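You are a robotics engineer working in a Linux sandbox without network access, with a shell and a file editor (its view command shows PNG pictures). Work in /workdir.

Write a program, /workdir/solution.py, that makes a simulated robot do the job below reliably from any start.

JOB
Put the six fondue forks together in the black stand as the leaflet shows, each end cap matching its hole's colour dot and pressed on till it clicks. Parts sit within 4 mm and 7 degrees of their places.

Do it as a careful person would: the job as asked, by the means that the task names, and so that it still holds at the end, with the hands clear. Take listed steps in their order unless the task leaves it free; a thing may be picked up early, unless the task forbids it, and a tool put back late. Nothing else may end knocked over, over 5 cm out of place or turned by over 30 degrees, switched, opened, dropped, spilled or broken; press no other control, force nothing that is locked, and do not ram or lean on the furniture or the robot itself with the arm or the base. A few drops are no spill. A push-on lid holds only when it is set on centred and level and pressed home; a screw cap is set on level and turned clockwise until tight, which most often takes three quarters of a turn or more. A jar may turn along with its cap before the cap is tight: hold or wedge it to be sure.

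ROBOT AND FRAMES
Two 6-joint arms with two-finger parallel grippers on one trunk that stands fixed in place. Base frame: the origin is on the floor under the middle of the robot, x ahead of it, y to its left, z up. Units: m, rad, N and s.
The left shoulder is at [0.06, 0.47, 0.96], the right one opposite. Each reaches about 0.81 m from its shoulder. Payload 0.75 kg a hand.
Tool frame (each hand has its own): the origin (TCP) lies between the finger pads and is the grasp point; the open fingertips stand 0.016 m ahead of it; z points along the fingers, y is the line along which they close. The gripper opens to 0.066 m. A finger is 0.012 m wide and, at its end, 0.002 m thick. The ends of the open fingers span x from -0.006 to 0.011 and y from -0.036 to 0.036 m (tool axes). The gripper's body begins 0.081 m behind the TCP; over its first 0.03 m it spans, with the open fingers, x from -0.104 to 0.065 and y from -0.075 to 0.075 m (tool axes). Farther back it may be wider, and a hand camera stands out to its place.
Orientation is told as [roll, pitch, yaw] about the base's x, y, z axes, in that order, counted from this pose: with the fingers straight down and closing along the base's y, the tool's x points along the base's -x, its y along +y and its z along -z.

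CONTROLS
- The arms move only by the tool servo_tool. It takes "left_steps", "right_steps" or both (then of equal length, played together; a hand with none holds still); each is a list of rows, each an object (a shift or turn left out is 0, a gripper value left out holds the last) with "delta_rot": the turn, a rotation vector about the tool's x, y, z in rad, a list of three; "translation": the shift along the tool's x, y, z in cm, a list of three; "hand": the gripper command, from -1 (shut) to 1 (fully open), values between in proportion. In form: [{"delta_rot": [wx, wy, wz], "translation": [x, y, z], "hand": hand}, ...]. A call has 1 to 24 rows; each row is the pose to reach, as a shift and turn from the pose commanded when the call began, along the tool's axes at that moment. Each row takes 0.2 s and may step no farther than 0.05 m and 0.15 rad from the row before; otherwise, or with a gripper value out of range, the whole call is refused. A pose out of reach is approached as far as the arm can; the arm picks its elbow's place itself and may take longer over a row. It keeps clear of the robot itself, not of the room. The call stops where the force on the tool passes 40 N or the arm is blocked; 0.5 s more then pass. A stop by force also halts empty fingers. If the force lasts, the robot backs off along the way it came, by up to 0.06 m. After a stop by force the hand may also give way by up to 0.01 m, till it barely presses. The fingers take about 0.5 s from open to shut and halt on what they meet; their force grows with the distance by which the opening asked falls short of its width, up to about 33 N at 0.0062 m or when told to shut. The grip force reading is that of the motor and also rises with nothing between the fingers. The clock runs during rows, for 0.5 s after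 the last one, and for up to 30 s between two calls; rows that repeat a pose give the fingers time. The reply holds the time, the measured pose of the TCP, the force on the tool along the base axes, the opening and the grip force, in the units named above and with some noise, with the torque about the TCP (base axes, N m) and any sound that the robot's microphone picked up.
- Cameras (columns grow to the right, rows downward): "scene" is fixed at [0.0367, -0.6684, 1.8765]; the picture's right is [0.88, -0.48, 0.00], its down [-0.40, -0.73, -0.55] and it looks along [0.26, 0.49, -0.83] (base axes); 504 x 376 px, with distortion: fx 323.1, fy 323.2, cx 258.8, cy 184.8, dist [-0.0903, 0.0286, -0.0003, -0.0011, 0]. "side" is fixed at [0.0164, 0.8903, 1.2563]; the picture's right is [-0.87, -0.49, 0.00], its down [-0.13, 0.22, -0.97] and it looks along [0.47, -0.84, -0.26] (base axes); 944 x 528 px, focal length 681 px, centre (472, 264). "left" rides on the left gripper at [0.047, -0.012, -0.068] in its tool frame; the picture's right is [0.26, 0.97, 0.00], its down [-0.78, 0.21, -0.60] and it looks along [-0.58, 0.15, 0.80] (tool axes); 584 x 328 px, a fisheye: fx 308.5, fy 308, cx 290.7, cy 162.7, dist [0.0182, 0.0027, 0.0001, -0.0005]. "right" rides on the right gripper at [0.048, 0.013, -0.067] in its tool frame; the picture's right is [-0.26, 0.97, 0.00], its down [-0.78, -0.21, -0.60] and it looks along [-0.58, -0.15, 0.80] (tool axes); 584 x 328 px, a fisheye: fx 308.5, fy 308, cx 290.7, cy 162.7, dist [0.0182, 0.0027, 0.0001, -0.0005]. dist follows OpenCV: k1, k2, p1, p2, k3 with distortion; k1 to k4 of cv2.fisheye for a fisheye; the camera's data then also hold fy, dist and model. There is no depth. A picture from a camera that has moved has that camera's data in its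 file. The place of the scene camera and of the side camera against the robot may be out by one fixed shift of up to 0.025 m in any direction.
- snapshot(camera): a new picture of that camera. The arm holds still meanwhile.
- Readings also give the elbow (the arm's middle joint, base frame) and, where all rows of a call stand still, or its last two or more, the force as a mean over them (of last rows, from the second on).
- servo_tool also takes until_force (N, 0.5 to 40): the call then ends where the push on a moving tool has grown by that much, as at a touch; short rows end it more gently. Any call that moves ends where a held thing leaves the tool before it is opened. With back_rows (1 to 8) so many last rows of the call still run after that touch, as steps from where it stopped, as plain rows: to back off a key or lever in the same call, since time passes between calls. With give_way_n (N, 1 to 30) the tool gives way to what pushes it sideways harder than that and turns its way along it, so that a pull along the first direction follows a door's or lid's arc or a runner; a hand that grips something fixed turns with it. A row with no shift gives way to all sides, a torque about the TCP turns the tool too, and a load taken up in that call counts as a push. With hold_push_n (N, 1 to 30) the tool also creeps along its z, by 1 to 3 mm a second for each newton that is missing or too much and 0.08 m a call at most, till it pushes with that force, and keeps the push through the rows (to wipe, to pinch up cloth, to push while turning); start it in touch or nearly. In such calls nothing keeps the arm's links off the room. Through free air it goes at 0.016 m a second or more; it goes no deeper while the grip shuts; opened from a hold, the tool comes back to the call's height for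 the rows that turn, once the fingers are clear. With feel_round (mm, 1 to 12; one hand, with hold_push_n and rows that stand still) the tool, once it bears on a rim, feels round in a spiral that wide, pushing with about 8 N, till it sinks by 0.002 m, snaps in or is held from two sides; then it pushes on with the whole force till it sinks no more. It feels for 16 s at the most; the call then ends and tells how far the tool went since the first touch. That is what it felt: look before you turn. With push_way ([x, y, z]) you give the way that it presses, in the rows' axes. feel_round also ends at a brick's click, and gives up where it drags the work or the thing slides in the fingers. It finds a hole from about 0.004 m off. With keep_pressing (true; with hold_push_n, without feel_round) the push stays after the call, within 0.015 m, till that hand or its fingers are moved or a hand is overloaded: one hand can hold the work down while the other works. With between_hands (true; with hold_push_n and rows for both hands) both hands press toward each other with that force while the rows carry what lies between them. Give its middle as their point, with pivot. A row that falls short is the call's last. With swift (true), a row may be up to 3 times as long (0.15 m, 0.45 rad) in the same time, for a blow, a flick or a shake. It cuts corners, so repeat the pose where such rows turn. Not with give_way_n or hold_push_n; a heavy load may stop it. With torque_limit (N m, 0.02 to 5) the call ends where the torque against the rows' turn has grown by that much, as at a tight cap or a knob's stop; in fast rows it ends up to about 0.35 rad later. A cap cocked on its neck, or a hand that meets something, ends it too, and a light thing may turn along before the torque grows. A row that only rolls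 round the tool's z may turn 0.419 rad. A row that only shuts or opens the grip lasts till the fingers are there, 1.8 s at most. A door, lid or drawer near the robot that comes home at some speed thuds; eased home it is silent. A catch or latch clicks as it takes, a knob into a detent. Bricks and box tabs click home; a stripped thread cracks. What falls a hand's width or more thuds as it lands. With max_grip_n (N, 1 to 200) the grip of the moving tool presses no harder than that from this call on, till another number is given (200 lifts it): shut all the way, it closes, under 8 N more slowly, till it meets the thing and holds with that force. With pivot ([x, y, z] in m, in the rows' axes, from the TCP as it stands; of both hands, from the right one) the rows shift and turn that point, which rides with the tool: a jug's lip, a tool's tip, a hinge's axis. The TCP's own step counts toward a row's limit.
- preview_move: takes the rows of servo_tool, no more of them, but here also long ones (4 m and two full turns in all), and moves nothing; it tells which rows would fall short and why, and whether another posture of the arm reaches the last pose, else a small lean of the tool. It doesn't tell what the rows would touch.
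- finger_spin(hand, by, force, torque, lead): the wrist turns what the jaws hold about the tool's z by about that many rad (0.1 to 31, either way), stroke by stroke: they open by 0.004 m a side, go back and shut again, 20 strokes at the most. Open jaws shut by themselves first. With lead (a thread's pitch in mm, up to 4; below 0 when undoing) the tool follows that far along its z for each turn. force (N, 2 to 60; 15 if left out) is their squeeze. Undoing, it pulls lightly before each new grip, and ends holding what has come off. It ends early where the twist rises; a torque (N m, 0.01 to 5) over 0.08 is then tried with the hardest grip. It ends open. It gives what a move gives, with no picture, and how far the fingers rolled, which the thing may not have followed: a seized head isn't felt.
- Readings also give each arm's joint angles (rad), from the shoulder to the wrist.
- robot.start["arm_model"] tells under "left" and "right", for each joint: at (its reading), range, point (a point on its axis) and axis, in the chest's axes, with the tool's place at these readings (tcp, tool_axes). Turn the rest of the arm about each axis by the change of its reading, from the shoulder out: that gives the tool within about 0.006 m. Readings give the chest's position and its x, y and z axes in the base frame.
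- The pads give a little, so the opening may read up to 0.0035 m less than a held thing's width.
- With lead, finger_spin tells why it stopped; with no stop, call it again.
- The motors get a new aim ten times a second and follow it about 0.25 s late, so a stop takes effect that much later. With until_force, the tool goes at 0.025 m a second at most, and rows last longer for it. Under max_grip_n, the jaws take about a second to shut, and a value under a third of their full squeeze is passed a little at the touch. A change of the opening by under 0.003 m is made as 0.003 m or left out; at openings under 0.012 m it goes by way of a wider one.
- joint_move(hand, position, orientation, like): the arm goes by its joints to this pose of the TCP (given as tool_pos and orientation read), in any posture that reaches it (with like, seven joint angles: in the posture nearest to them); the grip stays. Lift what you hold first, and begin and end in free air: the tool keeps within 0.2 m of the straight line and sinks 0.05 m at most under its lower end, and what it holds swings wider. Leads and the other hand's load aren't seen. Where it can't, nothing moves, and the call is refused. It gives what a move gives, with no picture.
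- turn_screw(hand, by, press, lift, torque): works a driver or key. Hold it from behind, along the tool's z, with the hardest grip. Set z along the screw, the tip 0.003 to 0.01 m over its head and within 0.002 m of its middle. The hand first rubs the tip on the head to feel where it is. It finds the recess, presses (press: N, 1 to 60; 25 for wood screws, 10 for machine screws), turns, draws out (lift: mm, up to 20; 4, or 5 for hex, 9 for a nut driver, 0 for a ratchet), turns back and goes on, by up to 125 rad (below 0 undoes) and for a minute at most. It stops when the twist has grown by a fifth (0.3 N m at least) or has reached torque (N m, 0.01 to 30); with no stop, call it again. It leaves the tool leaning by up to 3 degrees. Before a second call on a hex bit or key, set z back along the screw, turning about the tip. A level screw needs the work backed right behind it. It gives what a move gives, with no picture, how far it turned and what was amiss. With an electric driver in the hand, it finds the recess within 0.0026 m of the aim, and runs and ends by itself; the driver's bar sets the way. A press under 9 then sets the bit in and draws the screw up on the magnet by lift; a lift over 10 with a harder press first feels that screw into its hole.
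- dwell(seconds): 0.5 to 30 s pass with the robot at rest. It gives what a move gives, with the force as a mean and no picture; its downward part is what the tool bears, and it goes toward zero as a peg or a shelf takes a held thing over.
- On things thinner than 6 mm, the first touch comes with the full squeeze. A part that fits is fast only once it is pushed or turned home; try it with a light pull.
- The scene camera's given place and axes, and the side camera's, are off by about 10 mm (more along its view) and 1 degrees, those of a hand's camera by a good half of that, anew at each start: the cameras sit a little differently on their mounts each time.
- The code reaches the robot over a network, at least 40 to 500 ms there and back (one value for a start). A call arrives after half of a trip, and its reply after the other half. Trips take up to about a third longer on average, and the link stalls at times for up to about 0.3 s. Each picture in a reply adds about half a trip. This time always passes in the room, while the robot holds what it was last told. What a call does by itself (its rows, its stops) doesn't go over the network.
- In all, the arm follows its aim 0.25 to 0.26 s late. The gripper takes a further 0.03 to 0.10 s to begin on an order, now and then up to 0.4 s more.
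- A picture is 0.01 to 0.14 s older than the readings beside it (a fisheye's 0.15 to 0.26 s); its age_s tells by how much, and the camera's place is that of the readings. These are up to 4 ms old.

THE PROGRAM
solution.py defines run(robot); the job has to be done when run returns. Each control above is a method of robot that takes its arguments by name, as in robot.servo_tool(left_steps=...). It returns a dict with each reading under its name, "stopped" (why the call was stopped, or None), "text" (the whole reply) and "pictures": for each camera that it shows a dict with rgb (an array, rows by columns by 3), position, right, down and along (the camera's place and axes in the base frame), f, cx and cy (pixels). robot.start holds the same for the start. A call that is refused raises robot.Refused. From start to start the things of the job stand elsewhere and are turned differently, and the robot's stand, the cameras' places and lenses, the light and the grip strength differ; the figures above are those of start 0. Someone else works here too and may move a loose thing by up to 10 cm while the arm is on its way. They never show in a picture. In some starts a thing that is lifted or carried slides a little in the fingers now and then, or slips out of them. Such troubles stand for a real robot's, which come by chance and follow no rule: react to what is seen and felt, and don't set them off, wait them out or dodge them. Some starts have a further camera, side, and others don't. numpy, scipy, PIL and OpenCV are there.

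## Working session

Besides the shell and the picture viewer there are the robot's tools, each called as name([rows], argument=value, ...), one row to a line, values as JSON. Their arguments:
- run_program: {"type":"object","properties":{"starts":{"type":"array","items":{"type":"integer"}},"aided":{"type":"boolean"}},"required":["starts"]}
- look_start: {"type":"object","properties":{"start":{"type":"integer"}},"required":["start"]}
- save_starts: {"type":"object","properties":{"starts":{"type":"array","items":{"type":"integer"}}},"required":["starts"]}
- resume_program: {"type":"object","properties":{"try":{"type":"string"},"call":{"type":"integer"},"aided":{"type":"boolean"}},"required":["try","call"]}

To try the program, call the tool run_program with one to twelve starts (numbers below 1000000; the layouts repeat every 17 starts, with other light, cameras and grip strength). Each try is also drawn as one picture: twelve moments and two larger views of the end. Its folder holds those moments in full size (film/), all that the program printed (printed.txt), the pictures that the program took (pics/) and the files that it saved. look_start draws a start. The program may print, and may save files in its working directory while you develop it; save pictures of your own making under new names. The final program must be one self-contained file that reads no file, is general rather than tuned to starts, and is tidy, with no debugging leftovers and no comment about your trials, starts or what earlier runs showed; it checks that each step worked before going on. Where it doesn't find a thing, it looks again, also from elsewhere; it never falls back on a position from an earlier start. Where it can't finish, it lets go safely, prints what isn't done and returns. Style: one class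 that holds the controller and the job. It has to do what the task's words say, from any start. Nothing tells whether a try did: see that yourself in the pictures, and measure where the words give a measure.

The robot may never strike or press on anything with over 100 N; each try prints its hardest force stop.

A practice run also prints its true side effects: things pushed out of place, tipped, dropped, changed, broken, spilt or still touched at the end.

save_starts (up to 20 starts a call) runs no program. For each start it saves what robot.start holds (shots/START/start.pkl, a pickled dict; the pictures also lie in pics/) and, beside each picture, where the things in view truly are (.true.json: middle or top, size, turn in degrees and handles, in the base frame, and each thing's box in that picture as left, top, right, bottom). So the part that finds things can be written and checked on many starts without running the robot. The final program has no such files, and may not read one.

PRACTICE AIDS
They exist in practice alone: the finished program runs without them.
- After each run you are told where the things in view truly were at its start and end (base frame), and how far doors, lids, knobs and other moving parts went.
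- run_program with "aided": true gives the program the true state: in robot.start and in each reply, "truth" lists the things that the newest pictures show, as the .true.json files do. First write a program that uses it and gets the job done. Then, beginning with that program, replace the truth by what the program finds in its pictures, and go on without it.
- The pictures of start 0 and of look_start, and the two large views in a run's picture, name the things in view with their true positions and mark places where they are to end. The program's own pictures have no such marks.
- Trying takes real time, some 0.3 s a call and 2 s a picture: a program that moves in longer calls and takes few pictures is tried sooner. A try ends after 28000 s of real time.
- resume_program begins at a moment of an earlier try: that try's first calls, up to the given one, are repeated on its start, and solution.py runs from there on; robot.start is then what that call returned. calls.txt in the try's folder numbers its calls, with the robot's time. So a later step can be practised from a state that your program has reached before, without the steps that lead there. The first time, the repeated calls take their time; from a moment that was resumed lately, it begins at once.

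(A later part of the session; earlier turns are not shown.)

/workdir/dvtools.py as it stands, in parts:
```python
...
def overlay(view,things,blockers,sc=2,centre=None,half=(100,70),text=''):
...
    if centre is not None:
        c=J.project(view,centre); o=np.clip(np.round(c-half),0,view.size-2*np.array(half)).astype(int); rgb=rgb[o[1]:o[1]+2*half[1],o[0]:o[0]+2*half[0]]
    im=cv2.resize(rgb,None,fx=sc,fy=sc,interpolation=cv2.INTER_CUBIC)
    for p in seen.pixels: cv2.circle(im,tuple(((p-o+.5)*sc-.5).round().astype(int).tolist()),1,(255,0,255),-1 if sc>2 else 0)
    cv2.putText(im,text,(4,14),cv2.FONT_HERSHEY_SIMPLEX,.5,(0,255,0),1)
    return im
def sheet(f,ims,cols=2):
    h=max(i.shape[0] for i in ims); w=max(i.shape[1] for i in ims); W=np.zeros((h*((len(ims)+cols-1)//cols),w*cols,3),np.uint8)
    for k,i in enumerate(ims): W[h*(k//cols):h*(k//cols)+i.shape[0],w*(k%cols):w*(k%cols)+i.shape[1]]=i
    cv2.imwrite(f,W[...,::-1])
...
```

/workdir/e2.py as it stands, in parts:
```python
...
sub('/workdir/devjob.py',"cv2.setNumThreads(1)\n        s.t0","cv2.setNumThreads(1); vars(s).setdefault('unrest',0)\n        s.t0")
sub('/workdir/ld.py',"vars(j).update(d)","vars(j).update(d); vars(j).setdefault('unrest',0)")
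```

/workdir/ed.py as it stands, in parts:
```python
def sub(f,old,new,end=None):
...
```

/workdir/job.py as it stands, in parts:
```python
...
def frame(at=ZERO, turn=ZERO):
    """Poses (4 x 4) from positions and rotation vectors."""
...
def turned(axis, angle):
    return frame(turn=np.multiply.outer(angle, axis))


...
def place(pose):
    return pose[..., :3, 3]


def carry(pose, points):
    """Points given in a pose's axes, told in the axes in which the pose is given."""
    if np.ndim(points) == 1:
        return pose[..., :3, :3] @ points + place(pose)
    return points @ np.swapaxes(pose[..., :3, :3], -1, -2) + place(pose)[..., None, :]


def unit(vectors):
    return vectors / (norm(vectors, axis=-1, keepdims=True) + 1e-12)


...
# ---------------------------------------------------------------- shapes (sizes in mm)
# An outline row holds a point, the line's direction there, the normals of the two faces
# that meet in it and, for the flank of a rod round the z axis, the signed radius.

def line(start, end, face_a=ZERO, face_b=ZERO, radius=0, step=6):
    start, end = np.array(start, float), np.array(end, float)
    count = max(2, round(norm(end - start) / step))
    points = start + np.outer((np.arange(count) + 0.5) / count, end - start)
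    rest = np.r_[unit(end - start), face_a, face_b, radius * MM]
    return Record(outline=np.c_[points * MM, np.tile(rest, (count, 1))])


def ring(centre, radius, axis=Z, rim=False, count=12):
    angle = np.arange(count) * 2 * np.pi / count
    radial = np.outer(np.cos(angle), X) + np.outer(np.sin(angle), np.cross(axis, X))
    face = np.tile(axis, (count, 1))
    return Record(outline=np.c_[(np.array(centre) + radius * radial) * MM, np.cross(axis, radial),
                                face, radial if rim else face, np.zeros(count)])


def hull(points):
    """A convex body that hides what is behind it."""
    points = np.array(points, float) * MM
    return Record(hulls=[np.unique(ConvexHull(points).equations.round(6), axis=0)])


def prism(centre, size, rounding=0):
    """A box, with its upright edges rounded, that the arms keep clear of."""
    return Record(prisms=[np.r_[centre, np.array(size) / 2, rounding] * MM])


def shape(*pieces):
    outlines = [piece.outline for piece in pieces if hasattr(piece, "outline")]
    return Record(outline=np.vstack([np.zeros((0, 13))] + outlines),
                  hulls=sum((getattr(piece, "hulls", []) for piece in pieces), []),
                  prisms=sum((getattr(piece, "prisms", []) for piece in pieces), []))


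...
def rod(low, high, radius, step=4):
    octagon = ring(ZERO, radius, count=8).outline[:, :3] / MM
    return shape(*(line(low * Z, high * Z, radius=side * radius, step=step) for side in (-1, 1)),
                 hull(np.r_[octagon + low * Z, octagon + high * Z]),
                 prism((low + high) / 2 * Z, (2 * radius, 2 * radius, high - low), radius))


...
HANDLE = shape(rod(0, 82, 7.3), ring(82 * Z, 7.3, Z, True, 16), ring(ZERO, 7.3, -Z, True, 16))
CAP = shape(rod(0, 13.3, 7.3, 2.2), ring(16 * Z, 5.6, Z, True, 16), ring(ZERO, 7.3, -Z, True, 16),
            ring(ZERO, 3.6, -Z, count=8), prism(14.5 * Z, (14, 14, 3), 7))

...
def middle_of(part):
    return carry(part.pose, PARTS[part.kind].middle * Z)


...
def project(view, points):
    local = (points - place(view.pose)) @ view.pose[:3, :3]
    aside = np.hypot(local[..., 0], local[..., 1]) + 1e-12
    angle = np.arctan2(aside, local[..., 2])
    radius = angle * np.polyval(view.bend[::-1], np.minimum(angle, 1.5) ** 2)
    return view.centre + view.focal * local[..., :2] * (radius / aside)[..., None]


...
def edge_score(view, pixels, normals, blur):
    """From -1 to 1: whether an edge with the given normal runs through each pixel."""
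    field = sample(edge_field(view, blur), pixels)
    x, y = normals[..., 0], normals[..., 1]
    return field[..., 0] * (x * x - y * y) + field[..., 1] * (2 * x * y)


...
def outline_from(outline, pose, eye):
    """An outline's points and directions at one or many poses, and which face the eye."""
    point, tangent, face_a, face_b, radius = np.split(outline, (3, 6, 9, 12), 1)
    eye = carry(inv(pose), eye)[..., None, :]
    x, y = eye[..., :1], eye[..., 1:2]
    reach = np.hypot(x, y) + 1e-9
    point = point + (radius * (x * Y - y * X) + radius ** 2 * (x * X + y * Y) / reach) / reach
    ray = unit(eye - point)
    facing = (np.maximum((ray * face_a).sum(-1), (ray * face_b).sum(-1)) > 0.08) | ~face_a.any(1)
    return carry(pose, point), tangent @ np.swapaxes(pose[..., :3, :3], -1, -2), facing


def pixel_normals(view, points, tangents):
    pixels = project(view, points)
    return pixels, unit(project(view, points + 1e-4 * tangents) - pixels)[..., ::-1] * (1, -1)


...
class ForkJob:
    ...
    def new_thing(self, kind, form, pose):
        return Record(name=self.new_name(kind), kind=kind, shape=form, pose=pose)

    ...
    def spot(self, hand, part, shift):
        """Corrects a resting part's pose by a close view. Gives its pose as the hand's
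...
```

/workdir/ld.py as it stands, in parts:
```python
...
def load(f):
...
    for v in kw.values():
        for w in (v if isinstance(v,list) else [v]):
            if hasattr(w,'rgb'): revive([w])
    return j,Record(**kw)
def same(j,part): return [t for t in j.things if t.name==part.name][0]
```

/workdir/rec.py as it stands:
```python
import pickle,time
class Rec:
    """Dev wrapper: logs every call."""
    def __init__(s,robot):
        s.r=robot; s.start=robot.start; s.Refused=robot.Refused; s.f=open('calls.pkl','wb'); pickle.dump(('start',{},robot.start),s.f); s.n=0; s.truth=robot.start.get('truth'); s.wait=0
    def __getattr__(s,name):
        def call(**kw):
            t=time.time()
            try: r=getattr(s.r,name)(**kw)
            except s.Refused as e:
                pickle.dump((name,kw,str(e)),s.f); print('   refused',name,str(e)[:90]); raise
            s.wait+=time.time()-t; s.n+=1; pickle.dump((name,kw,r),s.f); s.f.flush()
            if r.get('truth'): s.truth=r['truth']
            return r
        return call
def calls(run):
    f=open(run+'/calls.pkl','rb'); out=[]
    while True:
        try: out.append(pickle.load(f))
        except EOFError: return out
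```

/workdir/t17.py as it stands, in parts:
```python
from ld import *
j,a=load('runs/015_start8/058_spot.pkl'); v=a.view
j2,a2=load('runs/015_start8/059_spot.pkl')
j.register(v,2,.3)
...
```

```bash
cd /workdir && cat devjob.py ld.py dvtools.py dv.py ed.py solution.py; ls runs runs/015* | head -50
```

```text
import sys,time,pickle,copy
from job import *
import job as J
from dvtools import *
from rec import *
def strip(v):
    v=copy.copy(v); v.fields={}; v.slopes=None; return v
class Dev(ForkJob):
    k=0; w=0; lazy=False
    def log(s,*a):
        print(*a,file=s.lf,flush=True)
    def __init__(s,robot):
        cv2.setNumThreads(1); s.t0=time.time(); s.lf=open('log.txt','w'); super().__init__(Rec(robot))
    def dump(s,name,**kw):
        d={k:v for k,v in vars(s).items() if k not in('robot','lf','snap')}
        def st(x): return [st(y) for y in x] if isinstance(x,list) else strip(x) if hasattr(x,'slopes') else x
        pickle.dump((d,{k:st(v) for k,v in kw.items()}),open(name+'.pkl','wb'))
    def save(s,name):
        s.dump(name); s.log('SAVED',name,'after call',s.robot.n)
    @classmethod
    def resume(cls,robot,f):
        s=cls.__new__(cls); vars(s).update(pickle.load(open(f,'rb'))[0]); cv2.setNumThreads(1); vars(s).setdefault('unrest',0)
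        s.t0=time.time(); s.lf=open('log.txt','w'); s.robot=Rec(robot); return s
    def stamp(s): return '[%d c%d %ds/%ds]'%(s.k,s.robot.n,s.robot.wait,time.time()-s.t0)
    def truth_err(s,thing):
        T=s.robot.truth
        if not T: return ''
        nm={'stem':'fork stem','handle':'fork handle','cap':'end cap'}[thing.kind]; S=[t for t in T if t['name']=='fork stand']
        if S: s.ts=frame((*S[0]['centre'][:2],.9),S[0]['yaw']*DEG*Z)
        c=carry(s.ts@inv(s.stand.pose)@thing.pose,PARTS[thing.kind].middle*Z); C=[t for t in T if t['name']==nm]
        if not C: return ''
        t=min(C,key=lambda t:norm(c-t['centre'])); return 'true-est %s tilt %s'%(((t['centre']-c)*1000).round(1),t['tilt']) if norm(c-t['centre'])<.03 else ''
    def survey(s):
        views=super().survey(); T=[t for t in s.things if len(t.shape.outline)]
        sheet('survey.jpg',[overlay(v,T,s.things,1,text='%.2f'%v.quality) for v in views],3); s.dump('survey',views=views)
        s.log(s.stamp(),'survey',[round(float(v.quality),2) for v in views],[(t.kind,round(float(t.quality),2)) for t in s.things if hasattr(t,'quality')])
        for h,a in s.arms.items(): s.log(h,a.offset/DEG)
        S=[t for t in s.robot.start.get('truth',[]) if t['name']=='fork stand']
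        if S: s.ts=frame((*S[0]['centre'][:2],.9),S[0]['yaw']*DEG*Z)
        return views
    def plan(s,kind):
        m=super().plan(kind); g=m.take
        s.log(s.stamp(),'PLAN',kind,m.hand,m.part.name,(place(m.part.pose)*1000).round(),'->',m.goal if np.ndim(m.goal)==0 else place(m.goal),'ease %.2f tilt %.0f h %.0f'%(m.ease,np.arcsin(-g[2,2])/DEG,carry(g,PAD)[2]*1000)); return m
    def spot(s,hand,part,shift):
        s.k+=1; snap=s.snap; V=[]; p=middle_of(part).copy()
        def snap2(h):
            v=snap(h); V.append(v); s.dump('%03d_spot'%s.k,view=v,part=part,hand=hand,shift=shift); return v
        s.snap=snap2
        try: r=super().spot(hand,part,shift)
        finally: del s.snap
        s.log(s.stamp(),' spot',part.kind,'q %.2f moved'%part.quality,((middle_of(part)-p)*1000).round(1),'FAIL' if r is None else '',s.truth_err(part),s.hole_for(V,part) if part.kind=='cap' else '')
        sheet('%03d_spot.jpg'%s.k,[overlay(V[0],[t for t in s.things if len(t.shape.outline)],s.things,2)],1); return r
    def identify(s,views,kind,poses):
        s.k+=1; s.dump('%03d_find'%s.k,views=views,kind=kind,poses=poses); r=super().identify(views,kind,poses)
        s.log(s.stamp(),' identify',len(views),'%.2f'%views[-1].quality,[('%.2f'%p.quality,(middle_of(p)*1000).round().astype(int).tolist(),'L' if is_lying(p) else '',s.hole_for(views,p) if kind=='cap' else '') for p in r])
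        sheet('%03d_find.jpg'%s.k,[overlay(views[-1],r,s.things,2)],1); return r
    def keep(s,part,seats):
        s.log('    keep',part.name,(middle_of(part)*1000).round(),'axis',part.pose[:3,2],getattr(part,'hole',''),s.truth_err(part)); super().keep(part,seats)
    def press(s,hand,point,target,forces):
        if s.lazy and s.arms[hand].held and s.move.goal%2==0: forces=forces[:1]
        z=carry(s.tool(hand),point)[2]; n=s.robot.n; super().press(hand,point,target,forces)
        s.log('    press',s.clicked,'F',forces[max(0,s.robot.n-n-1)],'off',((carry(s.tool(hand),point)-target)*1000).round(1),'from %.1f'%((z-target[2])*1000),s.reading[hand+'_wrist_force'])
    def work_on(s,kind):
        s.w+=1; s.dump('w%02d'%s.w); s.log('w%02d call %d'%(s.w,s.robot.n))
        try: super().work_on(kind)
        except RuntimeError as e: s.log('    TROUBLE',e); raise
    def settle(s,hand,goal,point,tol):
        n=s.robot.n; e0=(carry(s.tool(hand),point)-carry(goal,point))*1000; super().settle(hand,goal,point,tol)
        s.log('    settle',e0.round(1),'->',((carry(s.tool(hand),point)-carry(goal,point))*1000).round(1),'ang %.2f'%(norm(twist(goal@inv(s.tool(hand)))[3:])/DEG),'n',s.robot.n-n)
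    def set_opening(s,hand,w):
        super().set_opening(hand,w)
        if w==0: s.log('    grip %.1f mm %.0f N'%(s.opening(hand)*1000,s.reading[hand+'_gripper_force']))
    def measure(s,hand,hole,views):
        s.k+=1; arm=s.arms[hand]; part=arm.held; before=s.offset_from(hand,s.seat(part.kind,hole)); snap=s.snap
        def snap2(h):
            v=snap(h); s.dump('%03d_meas'%s.k,hand=hand,hole=hole,views=views,own=v); return v
        s.snap=snap2
        try: own=super().measure(hand,hole,views)
        finally: del s.snap
        seat=s.seat(part.kind,hole); K=PARTS[part.kind]; mouth=carry(seat,(K.depth+K.end)*Z); V=views+[own]
        s.log(s.stamp(),' meas q',np.array([agreement([v],[part],s.things) for v in V]),'off',(before*1000).round(1),'->',(s.offset_from(hand,seat)*1000).round(1),'tilt %.1f seat %.1f'%(np.arccos(part.pose[2,2])/DEG,np.arccos(min(1,seat[2,2]))/DEG),
              'eyes',[(int(norm(place(v.pose)-mouth)*1000),int(np.arctan2(*(mouth-place(v.pose))[1::-1])/DEG),int(np.arcsin(unit(place(v.pose)-mouth)[2])/DEG)) for v in V],s.truth_err(part))
        T=[t for t in s.things if len(t.shape.outline)]
        sheet('%03d_meas.jpg'%s.k,[overlay(v,T,s.things,3,carry(part.pose,(K.end+K.middle)/2*Z) if v is not own else carry(s.tool(hand),PAD),(100,110)) for v in V],3); return own
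    def lower(s,hand,seat,height,pace):
        r=super().lower(hand,seat,height,pace); s.log('    lower to %.0f:'%(height*1000),(s.offset_from(hand,seat)*1000).round(1),'F',s.reading[hand+'_wrist_force'],'w %.1f'%(s.opening(hand)*1000)); return r
    def take_reply(s,reply):
        extra=[k for k in reply if not k.startswith(('left','right','chest')) and k not in('time_s','stopped','text','pictures','truth')]
        for t in reply.get('truth') or []: pass
        if extra or reply['stopped']: s.log('    !!',reply['stopped'],{k:reply[k] for k in extra})
        super().take_reply(reply)
from dv import *
from devjob import Dev
from rec import calls
def load(f):
    d,kw=pickle.load(open(f,'rb')); j=ForkJob.__new__(ForkJob); vars(j).update(d); vars(j).setdefault('unrest',0)
    for v in kw.values():
        for w in (v if isinstance(v,list) else [v]):
            if hasattr(w,'rgb'): revive([w])
    return j,Record(**kw)
def same(j,part): return [t for t in j.things if t.name==part.name][0]
import numpy as np, cv2
import job as J
np.set_printoptions(precision=2,suppress=True,linewidth=190)
def overlay(view,things,blockers,sc=2,centre=None,half=(100,70),text=''):
    seen=J.trace(view,things,blockers) if things else J.Record(pixels=[]); rgb=view.rgb; o=np.zeros(2)
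    if centre is not None:
        c=J.project(view,centre); o=np.clip(np.round(c-half),0,view.size-2*np.array(half)).astype(int); rgb=rgb[o[1]:o[1]+2*half[1],o[0]:o[0]+2*half[0]]
    im=cv2.resize(rgb,None,fx=sc,fy=sc,interpolation=cv2.INTER_CUBIC)
    for p in seen.pixels: cv2.circle(im,tuple(((p-o+.5)*sc-.5).round().astype(int).tolist()),1,(255,0,255),-1 if sc>2 else 0)
    cv2.putText(im,text,(4,14),cv2.FONT_HERSHEY_SIMPLEX,.5,(0,255,0),1)
    return im
def sheet(f,ims,cols=2):
    h=max(i.shape[0] for i in ims); w=max(i.shape[1] for i in ims); W=np.zeros((h*((len(ims)+cols-1)//cols),w*cols,3),np.uint8)
    for k,i in enumerate(ims): W[h*(k//cols):h*(k//cols)+i.shape[0],w*(k%cols):w*(k%cols)+i.shape[1]]=i
    cv2.imwrite(f,W[...,::-1])
def picpose(pic):
    T=np.eye(4); u,s,vt=np.linalg.svd(np.array([pic['right'],pic['down'],pic['along']]).T); T[:3,:3]=u@vt; T[:3,3]=pic['position']; return T
def readpose(h,r):
    return J.frame(r[h+'_tool_pos'],J.Rotation.from_euler('xyz',r[h+'_orientation']).as_rotvec())@J.FINGERS_DOWN
def revive(views):
    for v in views:
        v.slopes=J.read_view('',dict(rgb=v.rgb,f=1,fy=1,dist=[0]*4,cx=0,cy=0)).slopes; v.fields={}
    return views
import os
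os.environ['OMP_NUM_THREADS']='1'; os.environ['OPENBLAS_NUM_THREADS']='1'
import glob,pickle,sys,time
open('/workdir/job.py','w').write(''.join(open(f).read() for f in sorted(glob.glob('/workdir/src/*.py'))))
from job import *
from dvtools import *
def sub(f,old,new,end=None):
    p='/workdir/src/'+f if '/' not in f else f
    if not p.endswith('.py'):
        import glob; p=glob.glob(p+'*.py')[0]
    s=open(p).read()
    assert s.count(old)==1,(f,s.count(old),old[:60])
    i=s.index(old); j=i+len(old) if end is None else s.index(end,i+len(old))
    open(p,'w').write(s[:i]+new+s[j:])
import sys; sys.path.insert(0,'/workdir')
import os; os.environ['OMP_NUM_THREADS']='1'; os.environ['OPENBLAS_NUM_THREADS']='1'
from devjob import *
import traceback
def run(robot):
    job=Dev(robot); job.lazy=True
    try: job.run()
    except Exception: print(traceback.format_exc()[-500:])
    print(job.stamp())
runs:
002_start0
003_start0
003_start17
003_start9
004_start3
004_start9
005_start1
005_start12
005_start5
006_start1
007_start1
008_start1
009_start1
010_start0
010_start1
010_start2
010_start3
011_start0
011_start4
012_start0
012_start2
012_start4
013_start0
013_start13
013_start3
013_start6
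013_start7
013_start9
014_start13
014_start2
014_start5
014_start6
014_start7
014_start8
015_start10
015_start11
015_start2
015_start6
015_start7
015_start8

runs/015_start10:
001_spot.jpg
001_spot.pkl
002_meas.jpg
002_meas.pkl
003_meas.jpg
003_meas.pkl
004_spot.jpg
```

View /workdir/start0/pics/000_scene.png

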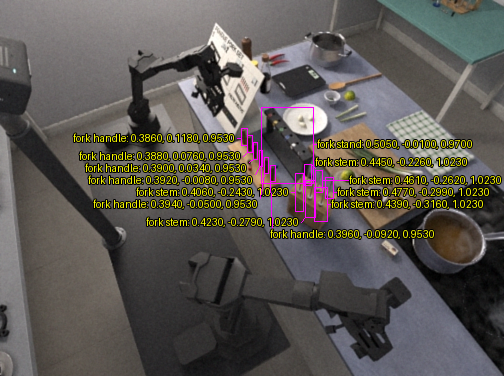

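```bash
cd /workdir && cat t18.py t19.py t20.py; grep -v '^    !!' runs/015_start8/log.txt | grep -n -E "identify|keep|TROUBLE|PLAN cap|spot cap" | cut -c1-260 | head -60
```

```text
from ld import *
import job as J, sys
def G(grips,tilts,step=6):
    P=[frame(h*MM*Z)@turned(Z,np.arange(0,360,step)*DEG)[None]@turned(Y,np.pi/2+np.array(tilts)*DEG)[:,None]@frame(-PAD-b*MM*Z) for h,b in grips]
    return np.concatenate(P)
def feas(j,pose,Gs,opening,rise,off,margin):
    best=-1
    for h in HANDS:
        tools=(pose@Gs).reshape(-1,4,4); sp=np.ones(len(tools))
        for back,up in ((0,0),(0,rise),(off,0),(off/2,0),(0,rise/2),(0,rise/5)):
            g=sp>0
            if not g.any(): break
            q=joints_for(h,frame(up*Z)@tools[g]@frame(-back*Z)); v=j.joint_margin(h,q)/.2
            if (v>0).any(): v[v>0]=np.minimum(v[v>0],(j.room(h,q[v>0],opening,[],loaded=False)-margin)/.007)
            sp[g]=np.minimum(sp[g],v)
        best=max(best,sp.max())
    return best>0
g0=[(9,0),(11.5,0),(8,4)]; T0=np.arange(30,76,7.5); T1=np.arange(30,91,7.5); T2=np.arange(30,136,7.5)
V={'base':(G(g0,T0),.03,.035,.045,.001),'rise15':(G(g0,T0),.03,.015,.045,.001),'flip':(G(g0,T2),.03,.015,.045,.001),
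   'flip+open23':(G(g0,T2),.023,.015,.045,.001),'+high':(G(g0+[(11.5,3)],T2),.023,.015,.045,.001),'+off30':(G(g0+[(11.5,3)],T2),.023,.015,.03,.001),'+m-1':(G(g0+[(11.5,3)],T2),.023,.015,.03,-.001)}
rng=np.random.default_rng(1)
for f in sys.argv[1:]:
    j,a=load(f); j.things=[t for t in j.things if t.kind!='cap']; j.board.shape=BOARD; j.unexplored.shape=KITCHEN
    P=carry(j.board.pose,np.c_[rng.uniform(-.2,.2,400),rng.uniform(-.08,.17,400),np.zeros(400)]); P[:,2]=.9
    d=np.min([distance_to(t,P+.008*Z) for t in j.things if t.kind not in('kitchen','unexplored')],0)
    P=P[(d>.0073)&(P[:,0]>.285)][:80]; left=list(P); out=[]
    for name,(Gs,*r) in V.items():
        left=[p for p in left if not feas(j,frame(p),Gs,*r)]; out.append('%s %d'%(name,len(left)))
    print(f,len(P),out,[(carry(inv(j.stand.pose),p)[:2]*1000).round().astype(int).tolist() for p in left],flush=True)
    if '7' in f[8:16]:
        for p in ((.331,.231,.9),(.5,-.086,.9)): print(p,[(n,bool(feas(j,frame(np.array(p)),*v))) for n,v in V.items()])
from ld import *
import sys
exec(open('t18.py').read().split("g0=")[0].split("import job as J, sys")[1])
j,a=load('runs/015_start7/w44.pkl'); j.things=[t for t in j.things if t.kind!='cap']; j.board.shape=BOARD
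Gs=G([(9,0),(11.5,0),(8,4),(11.5,3)],np.arange(15,136,5),4).reshape(-1,4,4)
for p,h in (((.5,-.086,.9),'right'),((.331,.231,.9),'left')):
    tools=frame(np.array(p))@Gs; q=joints_for(h,tools); m=j.joint_margin(h,q); ok=m>0
    r=np.full(len(q),-1.); r[ok]=j.room(h,q[ok],.023,[],loaded=False)
    for k in np.argsort(-r)[:60:6]:
        out=[]
        for back,up in ((0,0),(.02,0),(.045,0),(0,.015),(0,.035)):
            qq=joints_for(h,frame(up*Z)@tools[k]@frame(-back*Z))[None]
            c,rad=j.balls(h,qq,.023,False); D=np.array([distance_to(t,c)[0]-rad for t in j.things]); ti,bi=np.unravel_index(D.argmin(),D.shape)
            out.append('%.1f %s b%d m%.2f'%(D.min()*1000,j.things[ti].kind,bi,j.joint_margin(h,qq)[0]))
        print(tools[k][:3,2],'x',tools[k][:3,0],' | '.join(out))
print(len(FINGER_BALLS),len(GRIPPER_BALLS))
from ld import *
import time
ims=[]
for f in ('015_start8/058','015_start8/059'):
    j,a=load('runs/%s_spot.pkl'%f); v=a.view; part=same(j,a.part); j.things.remove(part)
    j.register(v,1.5,.2); t=time.time()
    R=j.identify([v],'cap',[part.pose]+j.detect(v,'cap',middle_of(part),.025)); print(time.time()-t)
    for p in R: print(f,'%.2f'%p.quality,middle_of(p)*1000,p.pose[:3,2],j.hole_for([v],p))
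    ims.append(overlay(v,R,j.things,5,middle_of(part),(70,50)))
for k in (45,46,47,48,49,50,51,52):
    try: j,a=load('runs/015_start8/%03d_find.pkl'%k)
    except Exception: continue
    v=a.views[-1]; R=[p for p in j.identify(a.views,'cap',a.poses) if norm(middle_of(p)-(.293,.251,.907))<.02]
    if R and len(a.views)==1: print(k,'%.2f'%R[0].quality,middle_of(R[0])*1000,R[0].pose[:3,2]); ims.append(overlay(v,R,j.things,5,middle_of(R[0]),(70,50)))
sheet('t.jpg',ims,2)
217:[50 c603 1514s/1713s]  identify 1 0.79 [('0.79', [352, 174, 920], '', 5), ('0.75', [436, 151, 908], '', 0), ('0.55', [624, 349, 907], 'L', None), ('0.53', [561, 30, 908], '', 4), ('0.48', [631, 319, 908], '', 4), ('0.47', [288, 250, 908], 'L', 4)]
218:    keep cap 953 [352. 174. 920.] axis [0. 0. 1.] 5 
219:    keep cap 959 [436. 151. 908.] axis [0. 0. 1.] 0 true-est [-0.6  0.1  0. ] tilt 0
220:[51 c606 1525s/1725s]  identify 1 0.60 []
221:[52 c610 1536s/1738s]  identify 1 0.07 [('0.56', [293, 251, 907], 'L', 4)]
222:    keep cap 1036 [293. 251. 907.] axis [1.   0.05 0.  ] 4 
223:[53 c613 1546s/1756s]  identify 2 0.65 [('0.78', [302, 75, 908], '', 1), ('0.70', [342, 305, 908], '', 2), ('0.68', [352, 99, 920], '', 3)]
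224:    keep cap 1062 [302.  75. 908.] axis [0. 0. 1.] 1 true-est [-0.8 -0.6  0. ] tilt 0
225:    keep cap 1101 [342. 305. 908.] axis [0. 0. 1.] 2 true-est [-1. -1.  0.] tilt 0
226:    keep cap 1068 [352.  99. 920.] axis [0. 0. 1.] 3 
228:[53 c613 1546s/1761s] PLAN cap left cap 959 [436. 151. 900.] -> 0 ease 0.29 tilt 60 h 12
230:[54 c617 1559s/1774s]  spot cap q 0.80 moved [0.3 1.  0. ]  true-est [-0.9 -0.8  0. ] tilt 0 0
238:[56 c642 1625s/1842s]  spot cap q 0.72 moved [ 1.3 -1.1  0. ]  true-est [-0.1  0.7  1.8] tilt 0 0
241:[57 c648 1636s/1854s]  spot cap q 0.60 moved [-0.1 -0.3  0. ]  true-est [ 1.2 -0.1  1.8] tilt 0 0
246:[57 c658 1669s/1896s] PLAN cap left cap 1036 [285. 251. 907.] -> 4 ease 0.10 tilt -0 h 8
248:[58 c662 1680s/1907s]  spot cap q 0.39 moved [-3.7 -0.7  0.1]   4
249:    TROUBLE a move was stopped: stopped (left hand): the force on the tool passed its limit at 41 N (the readings are from after the stop); the commanded pose is now the measured one
251:[58 c669 1688s/1924s] PLAN cap left cap 1036 [281. 250. 907.] -> 4 ease 0.08 tilt -0 h 8
253:[59 c675 1702s/1938s]  spot cap q 0.36 moved [ 0.2 -2.4  0.6]   4
261:[61 c714 1798s/2037s]  spot cap q 0.57 moved [-1.4  0.3  0. ]   4
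264:[62 c720 1809s/2049s]  spot cap q 0.39 moved [0.  0.7 0. ]   4
269:[62 c733 1849s/2092s] PLAN cap left cap 953 [352. 174. 912.] -> 5 ease 0.33 tilt 30 h 12
271:[63 c737 1858s/2102s]  spot cap q 0.78 moved [1.4 1.9 0. ]   5
279:[65 c767 1946s/2192s]  spot cap q 0.70 moved [-1.1  0.8  0. ]   5
281:[65 c767 1946s/2195s] PLAN cap left cap 1068 [352.  99. 912.] -> 3 ease 0.33 tilt 30 h 12
283:[66 c774 1960s/2209s]  spot cap q 0.74 moved [1.  1.6 0. ]   3
291:[68 c806 2052s/2303s]  spot cap q 0.67 moved [-0.3  0.1  0. ]   3
293:[68 c806 2052s/2304s] PLAN cap left cap 1062 [302.  75. 900.] -> 1 ease 0.29 tilt 38 h 12
295:[69 c813 2063s/2317s]  spot cap q 0.77 moved [0.9 0.1 0. ]  true-est [-1.7 -0.7  0. ] tilt 0 1
303:[71 c842 2181s/2436s]  spot cap q 0.69 moved [-1.3  0.   0. ]  true-est [ 2.1 -0.9  0.7] tilt 0 1
305:[71 c842 2181s/2437s] PLAN cap left cap 1101 [342. 305. 900.] -> 2 ease 0.29 tilt 60 h 12
307:[72 c848 2197s/2453s]  spot cap q 0.63 moved [ 0.2 -0.4  0. ]  true-est [-1.2 -0.6  0. ] tilt 0 2
315:[74 c872 2298s/2556s]  spot cap q 0.77 moved [0.5 0.2 0. ]  true-est [0.4 0.2 1.9] tilt 0 2
318:[75 c878 2314s/2573s]  spot cap q 0.67 moved [0.3 0.3 0. ]  true-est [0.6 0.1 1.9] tilt 0 2
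```

```bash
cd /workdir && grep -n -E "spot cap" runs/015_start6/log.txt runs/015_start11/log.txt | cut -c1-150 | tail -22; cat > t21.py <<'E'
from ld import *
import glob
ims=[]
for f in ['015_start8/058','015_start8/059','015_start8/062']+sys.argv[1:]:
    j,a=load('runs/%s_spot.pkl'%f); v=a.view; part=same(j,a.part)
    ims.append(overlay(v,[],j.things,4,middle_of(part),(55,45),text=f))
for f in ['015_start8/050','015_start8/052']:
    j,a=load('runs/%s_find.pkl'%f); v=a.views[-1]
    ims.append(overlay(v,[],j.things,4,np.array([.29,.255,.907]),(55,45),text=f))
sheet('t.jpg',ims,4)
E
grep -n -E "keep cap" runs/01[345]*/log.txt | grep -v "axis \[0. 0. 1.\]"
```

```text
runs/015_start6/log.txt:174:[41 c489 1124s/1315s]  spot cap q 0.75 moved [-0.1  0.1  0. ]   5
runs/015_start6/log.txt:182:[42 c510 1197s/1392s]  spot cap q 0.64 moved [2.6 0.1 0. ]   5
runs/015_start6/log.txt:191:[44 c540 1314s/1511s]  spot cap q 0.79 moved [0.1 0.3 0. ]   5
runs/015_start6/log.txt:195:[45 c546 1332s/1533s]  spot cap q 0.62 moved [-1.1  0.3  0. ]   4
runs/015_start6/log.txt:203:[47 c569 1404s/1606s]  spot cap q 0.54 moved [1.3 0.2 0. ]   4
runs/015_start6/log.txt:206:[48 c575 1418s/1621s]  spot cap q 0.29 moved [0.  0.5 0. ] FAIL  4
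runs/015_start6/log.txt:210:[49 c579 1423s/1626s]  spot cap q 0.28 moved [0.1 0.  0. ] FAIL  4
runs/015_start11/log.txt:236:[53 c651 1658s/1875s]  spot cap q 0.75 moved [0.4 0.8 0. ]   5
runs/015_start11/log.txt:244:[54 c671 1697s/1919s]  spot cap q 0.71 moved [4.  0.2 0. ]   5
runs/015_start11/log.txt:253:[56 c701 1776s/2001s]  spot cap q 0.69 moved [-0.7 -0.5  0. ]   5
runs/015_start11/log.txt:257:[57 c706 1787s/2016s]  spot cap q 0.61 moved [0.1 0.8 0. ]   4
runs/015_start11/log.txt:265:[59 c731 1849s/2079s]  spot cap q 0.52 moved [ 1.6 -0.1  0. ]   4
runs/015_start11/log.txt:268:[60 c737 1859s/2089s]  spot cap q 0.33 moved [0. 0. 0.] FAIL  4
runs/015_start11/log.txt:272:[61 c741 1864s/2095s]  spot cap q 0.33 moved [-0.   0.1  0. ] FAIL  4
runs/014_start13/log.txt:174:    keep cap 813 [ 330. -232.  907.] axis [-0.82 -0.57 -0.02] 1 true-est [-0.1 -0.3 -0.2] tilt 90
runs/015_start8/log.txt:222:    keep cap 1036 [293. 251. 907.] axis [1.   0.05 0.  ] 4 
```

```bash
cd /workdir && grep -n -E "spot cap" runs/014_start13/log.txt | head -5 | cut -c1-150; python3 t21.py 015_start6/045 015_start6/047 015_start6/048 015_start11/057 015_start11/059 015_start11/060 015_start8/054
```

```text
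181:[39 c484 1108s/1216s]  spot cap q 0.15 moved [7.1 4.4 0. ] FAIL true-est [17.7 14.9  0. ] tilt 0 5
189:[41 c492 1125s/1241s]  spot cap q 0.67 moved [ 3.3 -1.2  0. ]  true-est [-2.2  0.7  0. ] tilt 0 0
198:[43 c519 1206s/1324s]  spot cap q 0.66 moved [-0.   0.3  0. ]  true-est [0.9 0.3 0.6] tilt 0 0
202:[44 c526 1222s/1347s]  spot cap q 0.75 moved [-1.4 -0.2  0.2]  true-est [ 1.3 -0.1 -0.4] tilt 90 1
211:[46 c560 1306s/1434s]  spot cap q 0.70 moved [-0.5  0.7  0. ]  true-est [-0.1  0.1  0.8] tilt 0 1
```

View /workdir/t.jpg

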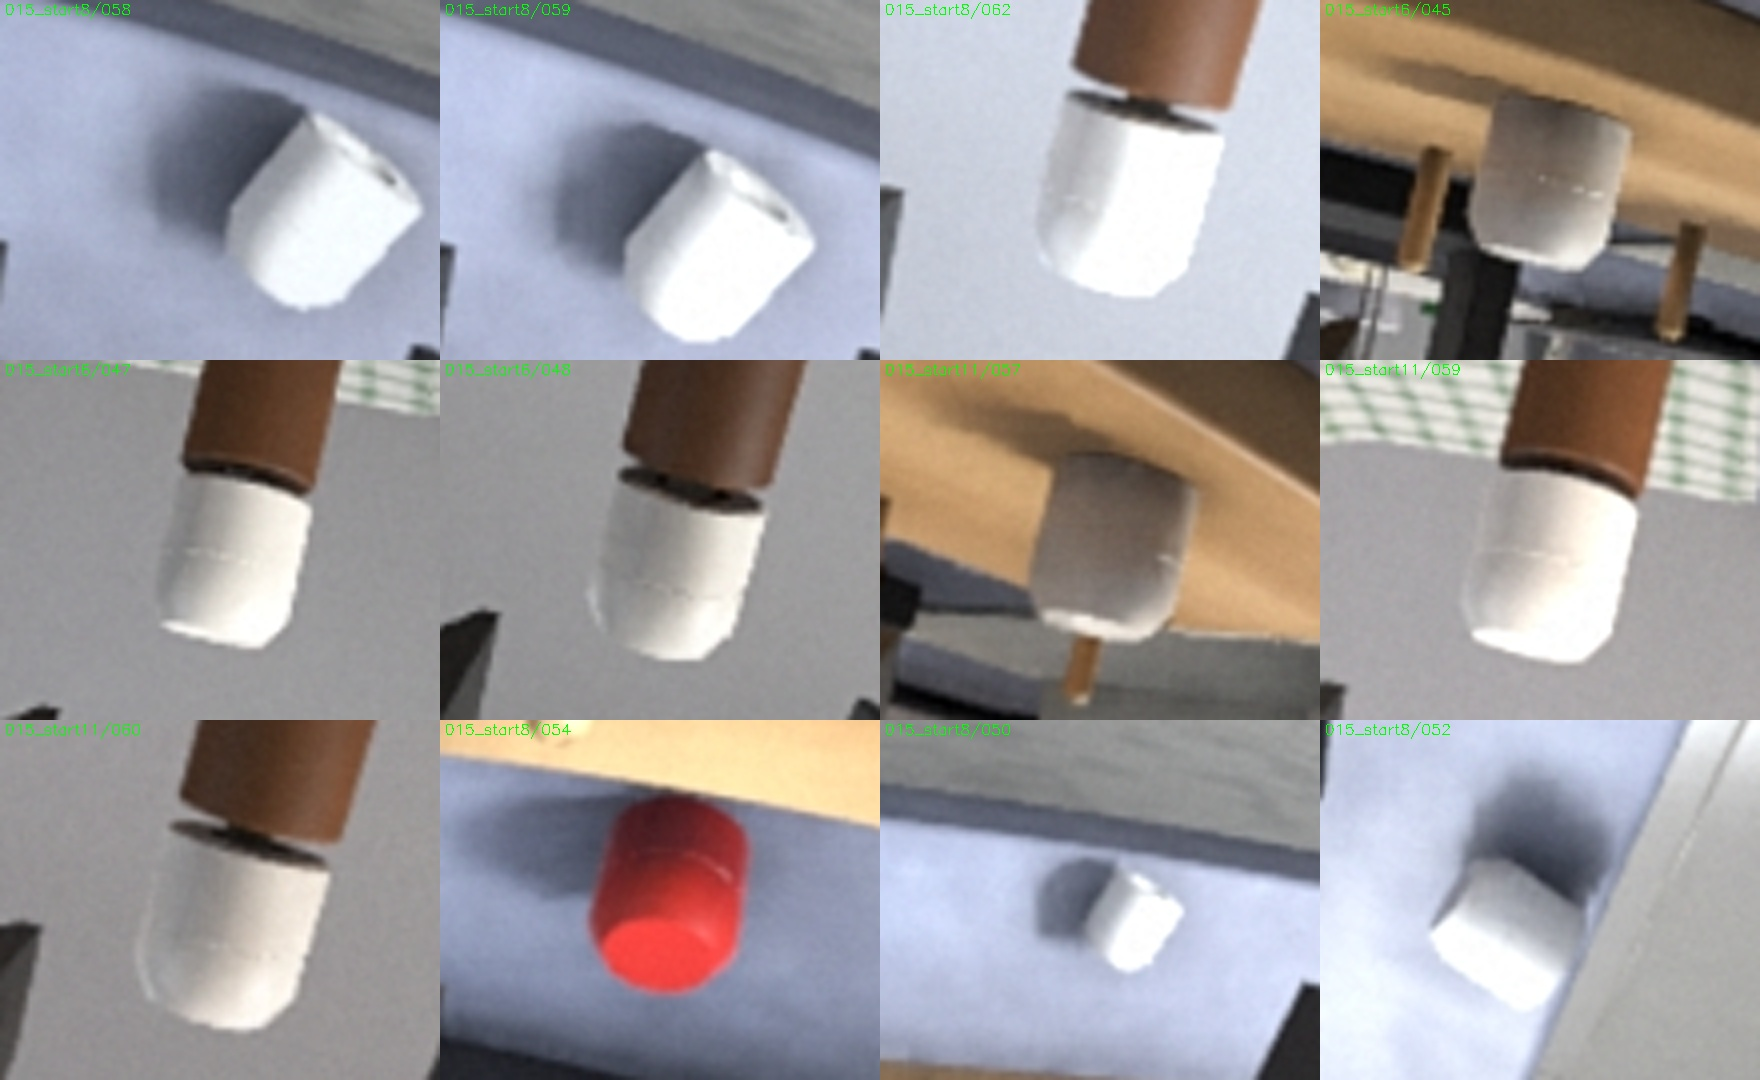

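```bash
cd /workdir && cat > t22.py <<'E'
from ld import *
import glob
ims=[];rows=[]
for f in sorted(glob.glob('runs/015_start*/*_spot.pkl')):
    j,a=load(f)
    if a.part.kind!='cap' or place(a.part.pose)[2]<1.1: continue
    v=a.view; part=a.part
    j.things=[t for t in j.things if t.name!=part.name]+[part]
    j.snap=lambda h:v
    j.spot(a.hand,part,1.5)
    eye=carry(inv(part.pose),place(v.pose)); el=np.arctan2(eye[2]-.012,norm(eye[:2]))/DEG
    if abs(el)>14 or part.quality<.55: continue
    side=unit(np.cross(Z,eye)); zz,rr=np.meshgrid(np.arange(19,-4,-.05),np.arange(-10,10,.05),indexing='ij')
    P=carry(part.pose,(zz[...,None]*Z+rr[...,None]*side)*MM)
    im=cv2.remap(v.rgb,project(v,P).astype(np.float32),None,cv2.INTER_CUBIC)
    for z in range(0,18,2): im[int((19-z)/.05),::4]=(255,255,0)
    for r in range(-8,9,2): im[::4,int((r+10)/.05)]=(255,255,0)
    cv2.putText(im,'%s el %.0f'%(f[9:-9],el),(4,14),cv2.FONT_HERSHEY_SIMPLEX,.5,(0,255,0),1); ims.append(im)
    if len(ims)==8: break
sheet('t.jpg',ims,4)
E
python3 t22.py
```

```text
(no output)
```

View /workdir/t.jpg

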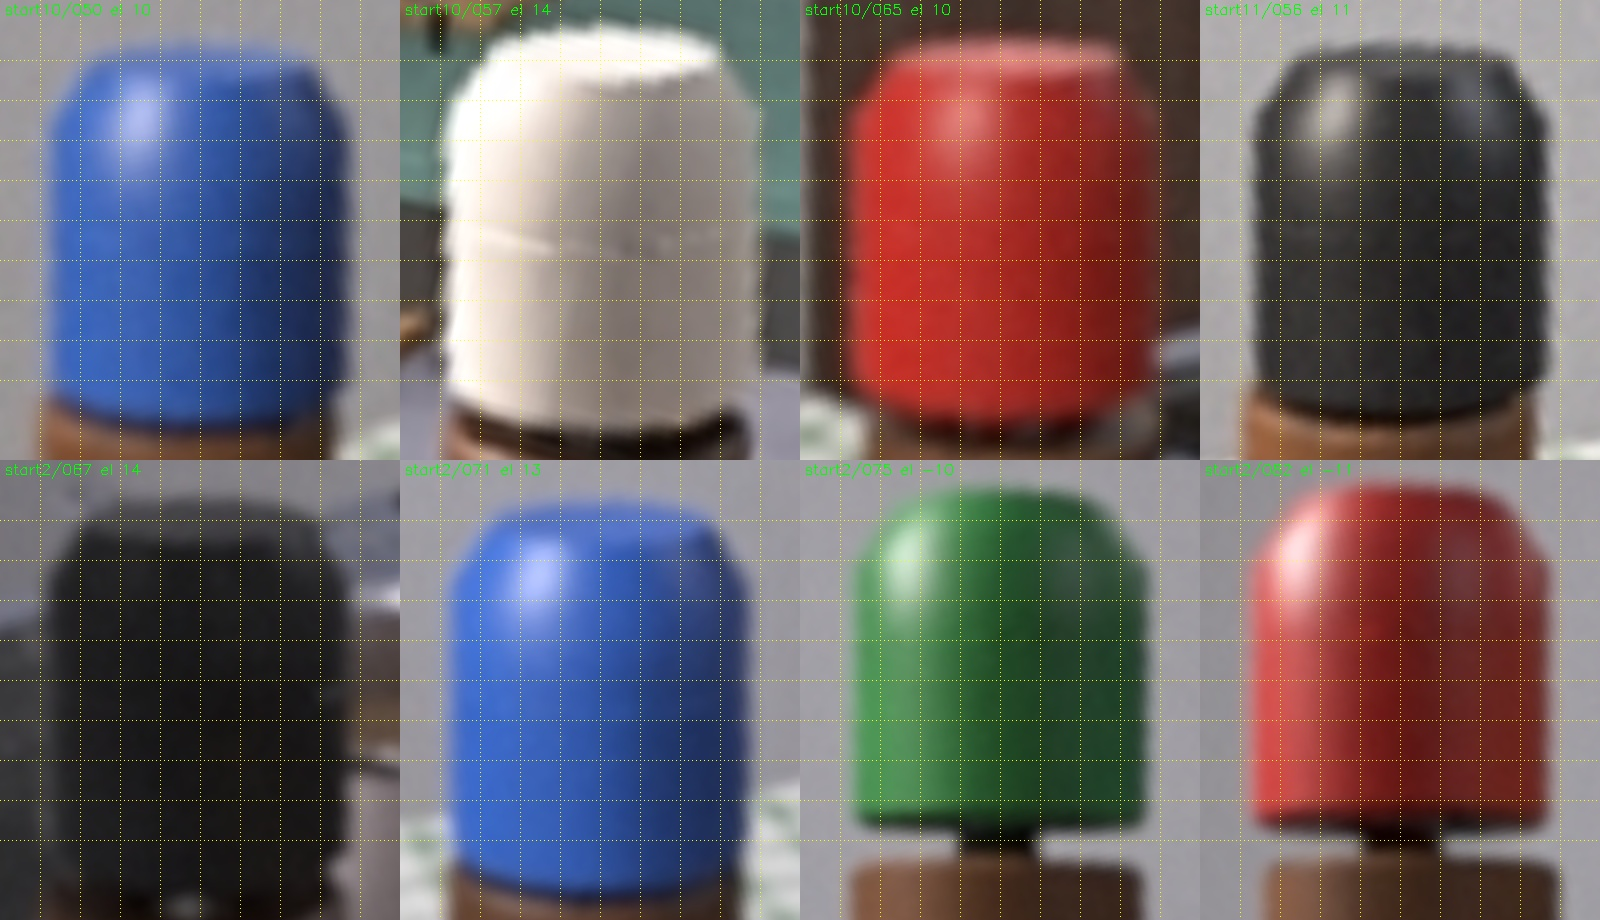

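```bash
cd /workdir && cat > e3.py <<'E'
from ed import sub
sub('b_','''# An outline row holds a point, the line's direction there, the normals of the two faces
# that meet in it and, for the flank of a rod round the z axis, the signed radius.

def line(start, end, face_a=ZERO, face_b=ZERO, radius=0, step=6):''','''# An outline row holds a point, the line's direction there, the normals of the two faces
# that meet in it and, for the flank of a body round the z axis, its signed radius and taper.

def line(start, end, face_a=ZERO, face_b=ZERO, step=6):''')
sub('b_','''    rest = np.r_[unit(end - start), face_a, face_b, radius * MM]
    return Record(outline=np.c_[points * MM, np.tile(rest, (count, 1))])
''','''    rest = np.r_[unit(end - start), face_a, face_b, 0, 0]
    return Record(outline=np.c_[points * MM, np.tile(rest, (count, 1))])


def flanks(low, high, radius, taper=0, step=4):
    rows = line(low * Z, high * Z, step=step).outline
    rows[:, 12], rows[:, 13] = radius * MM - taper * (rows[:, 2] - low * MM), taper
    return Record(outline=np.r_[rows, rows * np.where(np.arange(14) == 12, -1, 1)])
''')
sub('b_','face, radial if rim else face, np.zeros(count)])','face, radial if rim else face, np.zeros((count, 2))])')
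sub('b_','np.zeros((0, 13))','np.zeros((0, 14))')
sub('b_','''    return shape(*(line(low * Z, high * Z, radius=side * radius, step=step) for side in (-1, 1)),
                 hull(np.r_[octagon + low * Z, octagon + high * Z]),''','''    return shape(flanks(low, high, radius, step=step), hull(np.r_[octagon + low * Z, octagon + high * Z]),''')
sub('b_','''CAP = shape(rod(0, 13.3, 7.3, 2.2), ring(16 * Z, 5.6, Z, True, 16), ring(ZERO, 7.3, -Z, True, 16),
            ring(ZERO, 3.6, -Z, count=8), prism(14.5 * Z, (14, 14, 3), 7))''','''CAP = shape(rod(0, 13, 7.4, 2.2), flanks(13, 16, 7.4, 0.6, 1), ring(16 * Z, 5.6, Z, True, 16),
            ring(ZERO, 7.4, -Z, True, 16), ring(ZERO, 3.6, -Z, count=8), prism(14.5 * Z, (14, 14, 3), 7))''')
sub('c_','''    point, tangent, face_a, face_b, radius = np.split(outline, (3, 6, 9, 12), 1)
''','''    point, tangent, face_a, face_b, radius, taper = np.split(outline, (3, 6, 9, 12, 13), 1)
    eye = carry(inv(pose), eye)[..., None, :]
    x, y, z = np.split(eye, 3, -1)
    reach = np.hypot(x, y) + 1e-9
    cosine = np.clip((abs(radius) - taper * (z - point[:, 2:])) / reach, -1, 1)
    radial = (cosine * (x * X + y * Y) + np.sign(radius) * np.sqrt(1 - cosine ** 2) * (x * Y - y * X)) / reach
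    point, tangent = point + abs(radius) * radial, tangent - taper * radial
    ray = unit(eye - point)
    facing = np.where(face_a.any(1), np.maximum((ray * face_a).sum(-1), (ray * face_b).sum(-1)) > 0.08,
                      abs(cosine[..., 0]) < 0.95)
    return carry(pose, point), tangent @ np.swapaxes(pose[..., :3, :3], -1, -2), facing


''',end='def pixel_normals')
sub('/workdir/ld.py',"    for v in kw.values():\n","""    import job as J
    def fix(t):
        if t.kind in PARTS: t.shape=PARTS[t.kind].shape
        elif t.kind in('stand','rack','board','leaflet','finger','gripper'): t.shape=getattr(J,t.kind.upper())
    for t in j.things+[kw[k] for k in kw if k=='part']: fix(t)
    for v in kw.values():
""")
E
python3 e3.py; cat > t23.py <<'E'
from ld import *
import time
def crisp(v,form,poses,d,k):
    out=[]
    for some in np.array_split(poses,len(poses)//2000+1):
        P,T,F=outline_from(form.outline,some,place(v.pose)); px,n=pixel_normals(v,P,T)
        s=edge_score(v,px,n,.7)
        if k: s=s-k*np.minimum(edge_score(v,px+d*n,n,.7),edge_score(v,px-d*n,n,.7)).clip(0)
        out.append((s*F).sum(1)/F.sum(1))
    return np.concatenate(out)
ims=[]
for f,c in [('015_start8/058_spot',None),('015_start8/059_spot',None),('015_start8/050_find',(.29,.255,.9)),('015_start8/052_find',(.29,.255,.9)),('014_start13/044_spot',None)]:
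    j,a=load('runs/%s.pkl'%f); v=a.view if c is None else a.views[-1]; c=middle_of(a.part)*(1,1,0)+.9*Z if c is None else np.array(c)
    yaws=np.arange(0,360,10)*DEG
    ways=np.r_[[frame()],frame(7.4*MM*Z,np.outer(yaws,Z))@turned(Y,np.pi/2)@frame(-8*MM*Z)]
    g=np.array(list(product(np.arange(-14,14.1,.7),np.arange(-14,14.1,.7),[0])))*MM+c
    poses=(frame(g)[:,None]@ways).reshape(-1,4,4)
    for d,k in ((0,0),(2.5,1)):
        s=crisp(v,CAP,poses,d,k); b=poses[s.argmax()]; ax=poses[:,:3,2]@b[:3,2]; dist=norm(carry(poses,8*MM*Z)-carry(b,8*MM*Z),axis=1)
        print(f,k,'best %.2f'%s.max(),carry(b,8*MM*Z)*1000,b[:3,2],'flip %.2f'%s[(ax<-.5)&(dist<.005)].max(),'cross %.2f'%s[(abs(ax)<.5)&(dist<.005)].max(),'far %.2f'%s[dist>.007].max())
        ims.append(overlay(v,[j.new_thing('cap',CAP,b)],[],4,carry(b,8*MM*Z),(45,40),text='%s %s'%(f[4:],k)))
sheet('t.jpg',ims[::2]+ims[1::2],5)
E
python3 t23.py
```

```text
015_start8/058_spot 0 best 0.60 [293.28 261.44 907.4 ] [ 0.94 -0.34  0.  ] flip 0.44 cross 0.36 far 0.46
015_start8/058_spot 1 best 0.46 [293.28 261.44 907.4 ] [ 0.94 -0.34  0.  ] flip 0.30 cross 0.26 far 0.24
015_start8/059_spot 0 best 0.59 [294.46 257.96 907.4 ] [ 0.94 -0.34  0.  ] flip 0.42 cross 0.38 far 0.41
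015_start8/059_spot 1 best 0.50 [294.46 257.96 907.4 ] [ 0.94 -0.34  0.  ] flip 0.33 cross 0.28 far 0.23
015_start8/050_find 0 best 0.50 [288.6 251.5 907.4] [-0.77  0.64  0.  ] flip 0.49 cross 0.37 far 0.49
015_start8/050_find 1 best 0.37 [292.8 262.  907.4] [ 0.94 -0.34  0.  ] flip 0.31 cross 0.19 far 0.32
015_start8/052_find 0 best 0.54 [292.8 262.  907.4] [ 0.98 -0.17  0.  ] flip 0.36 cross 0.33 far 0.52
015_start8/052_find 1 best 0.44 [292.8 261.3 907.4] [ 0.98 -0.17  0.  ] flip 0.25 cross 0.15 far 0.23
014_start13/044_spot 0 best 0.72 [ 328.94 -230.68  907.4 ] [-0.87 -0.5   0.  ] flip 0.54 cross 0.54 far 0.28
014_start13/044_spot 1 best 0.42 [ 328.24 -229.98  907.4 ] [-0.77 -0.64  0.  ] flip 0.30 cross 0.39 far 0.14
```

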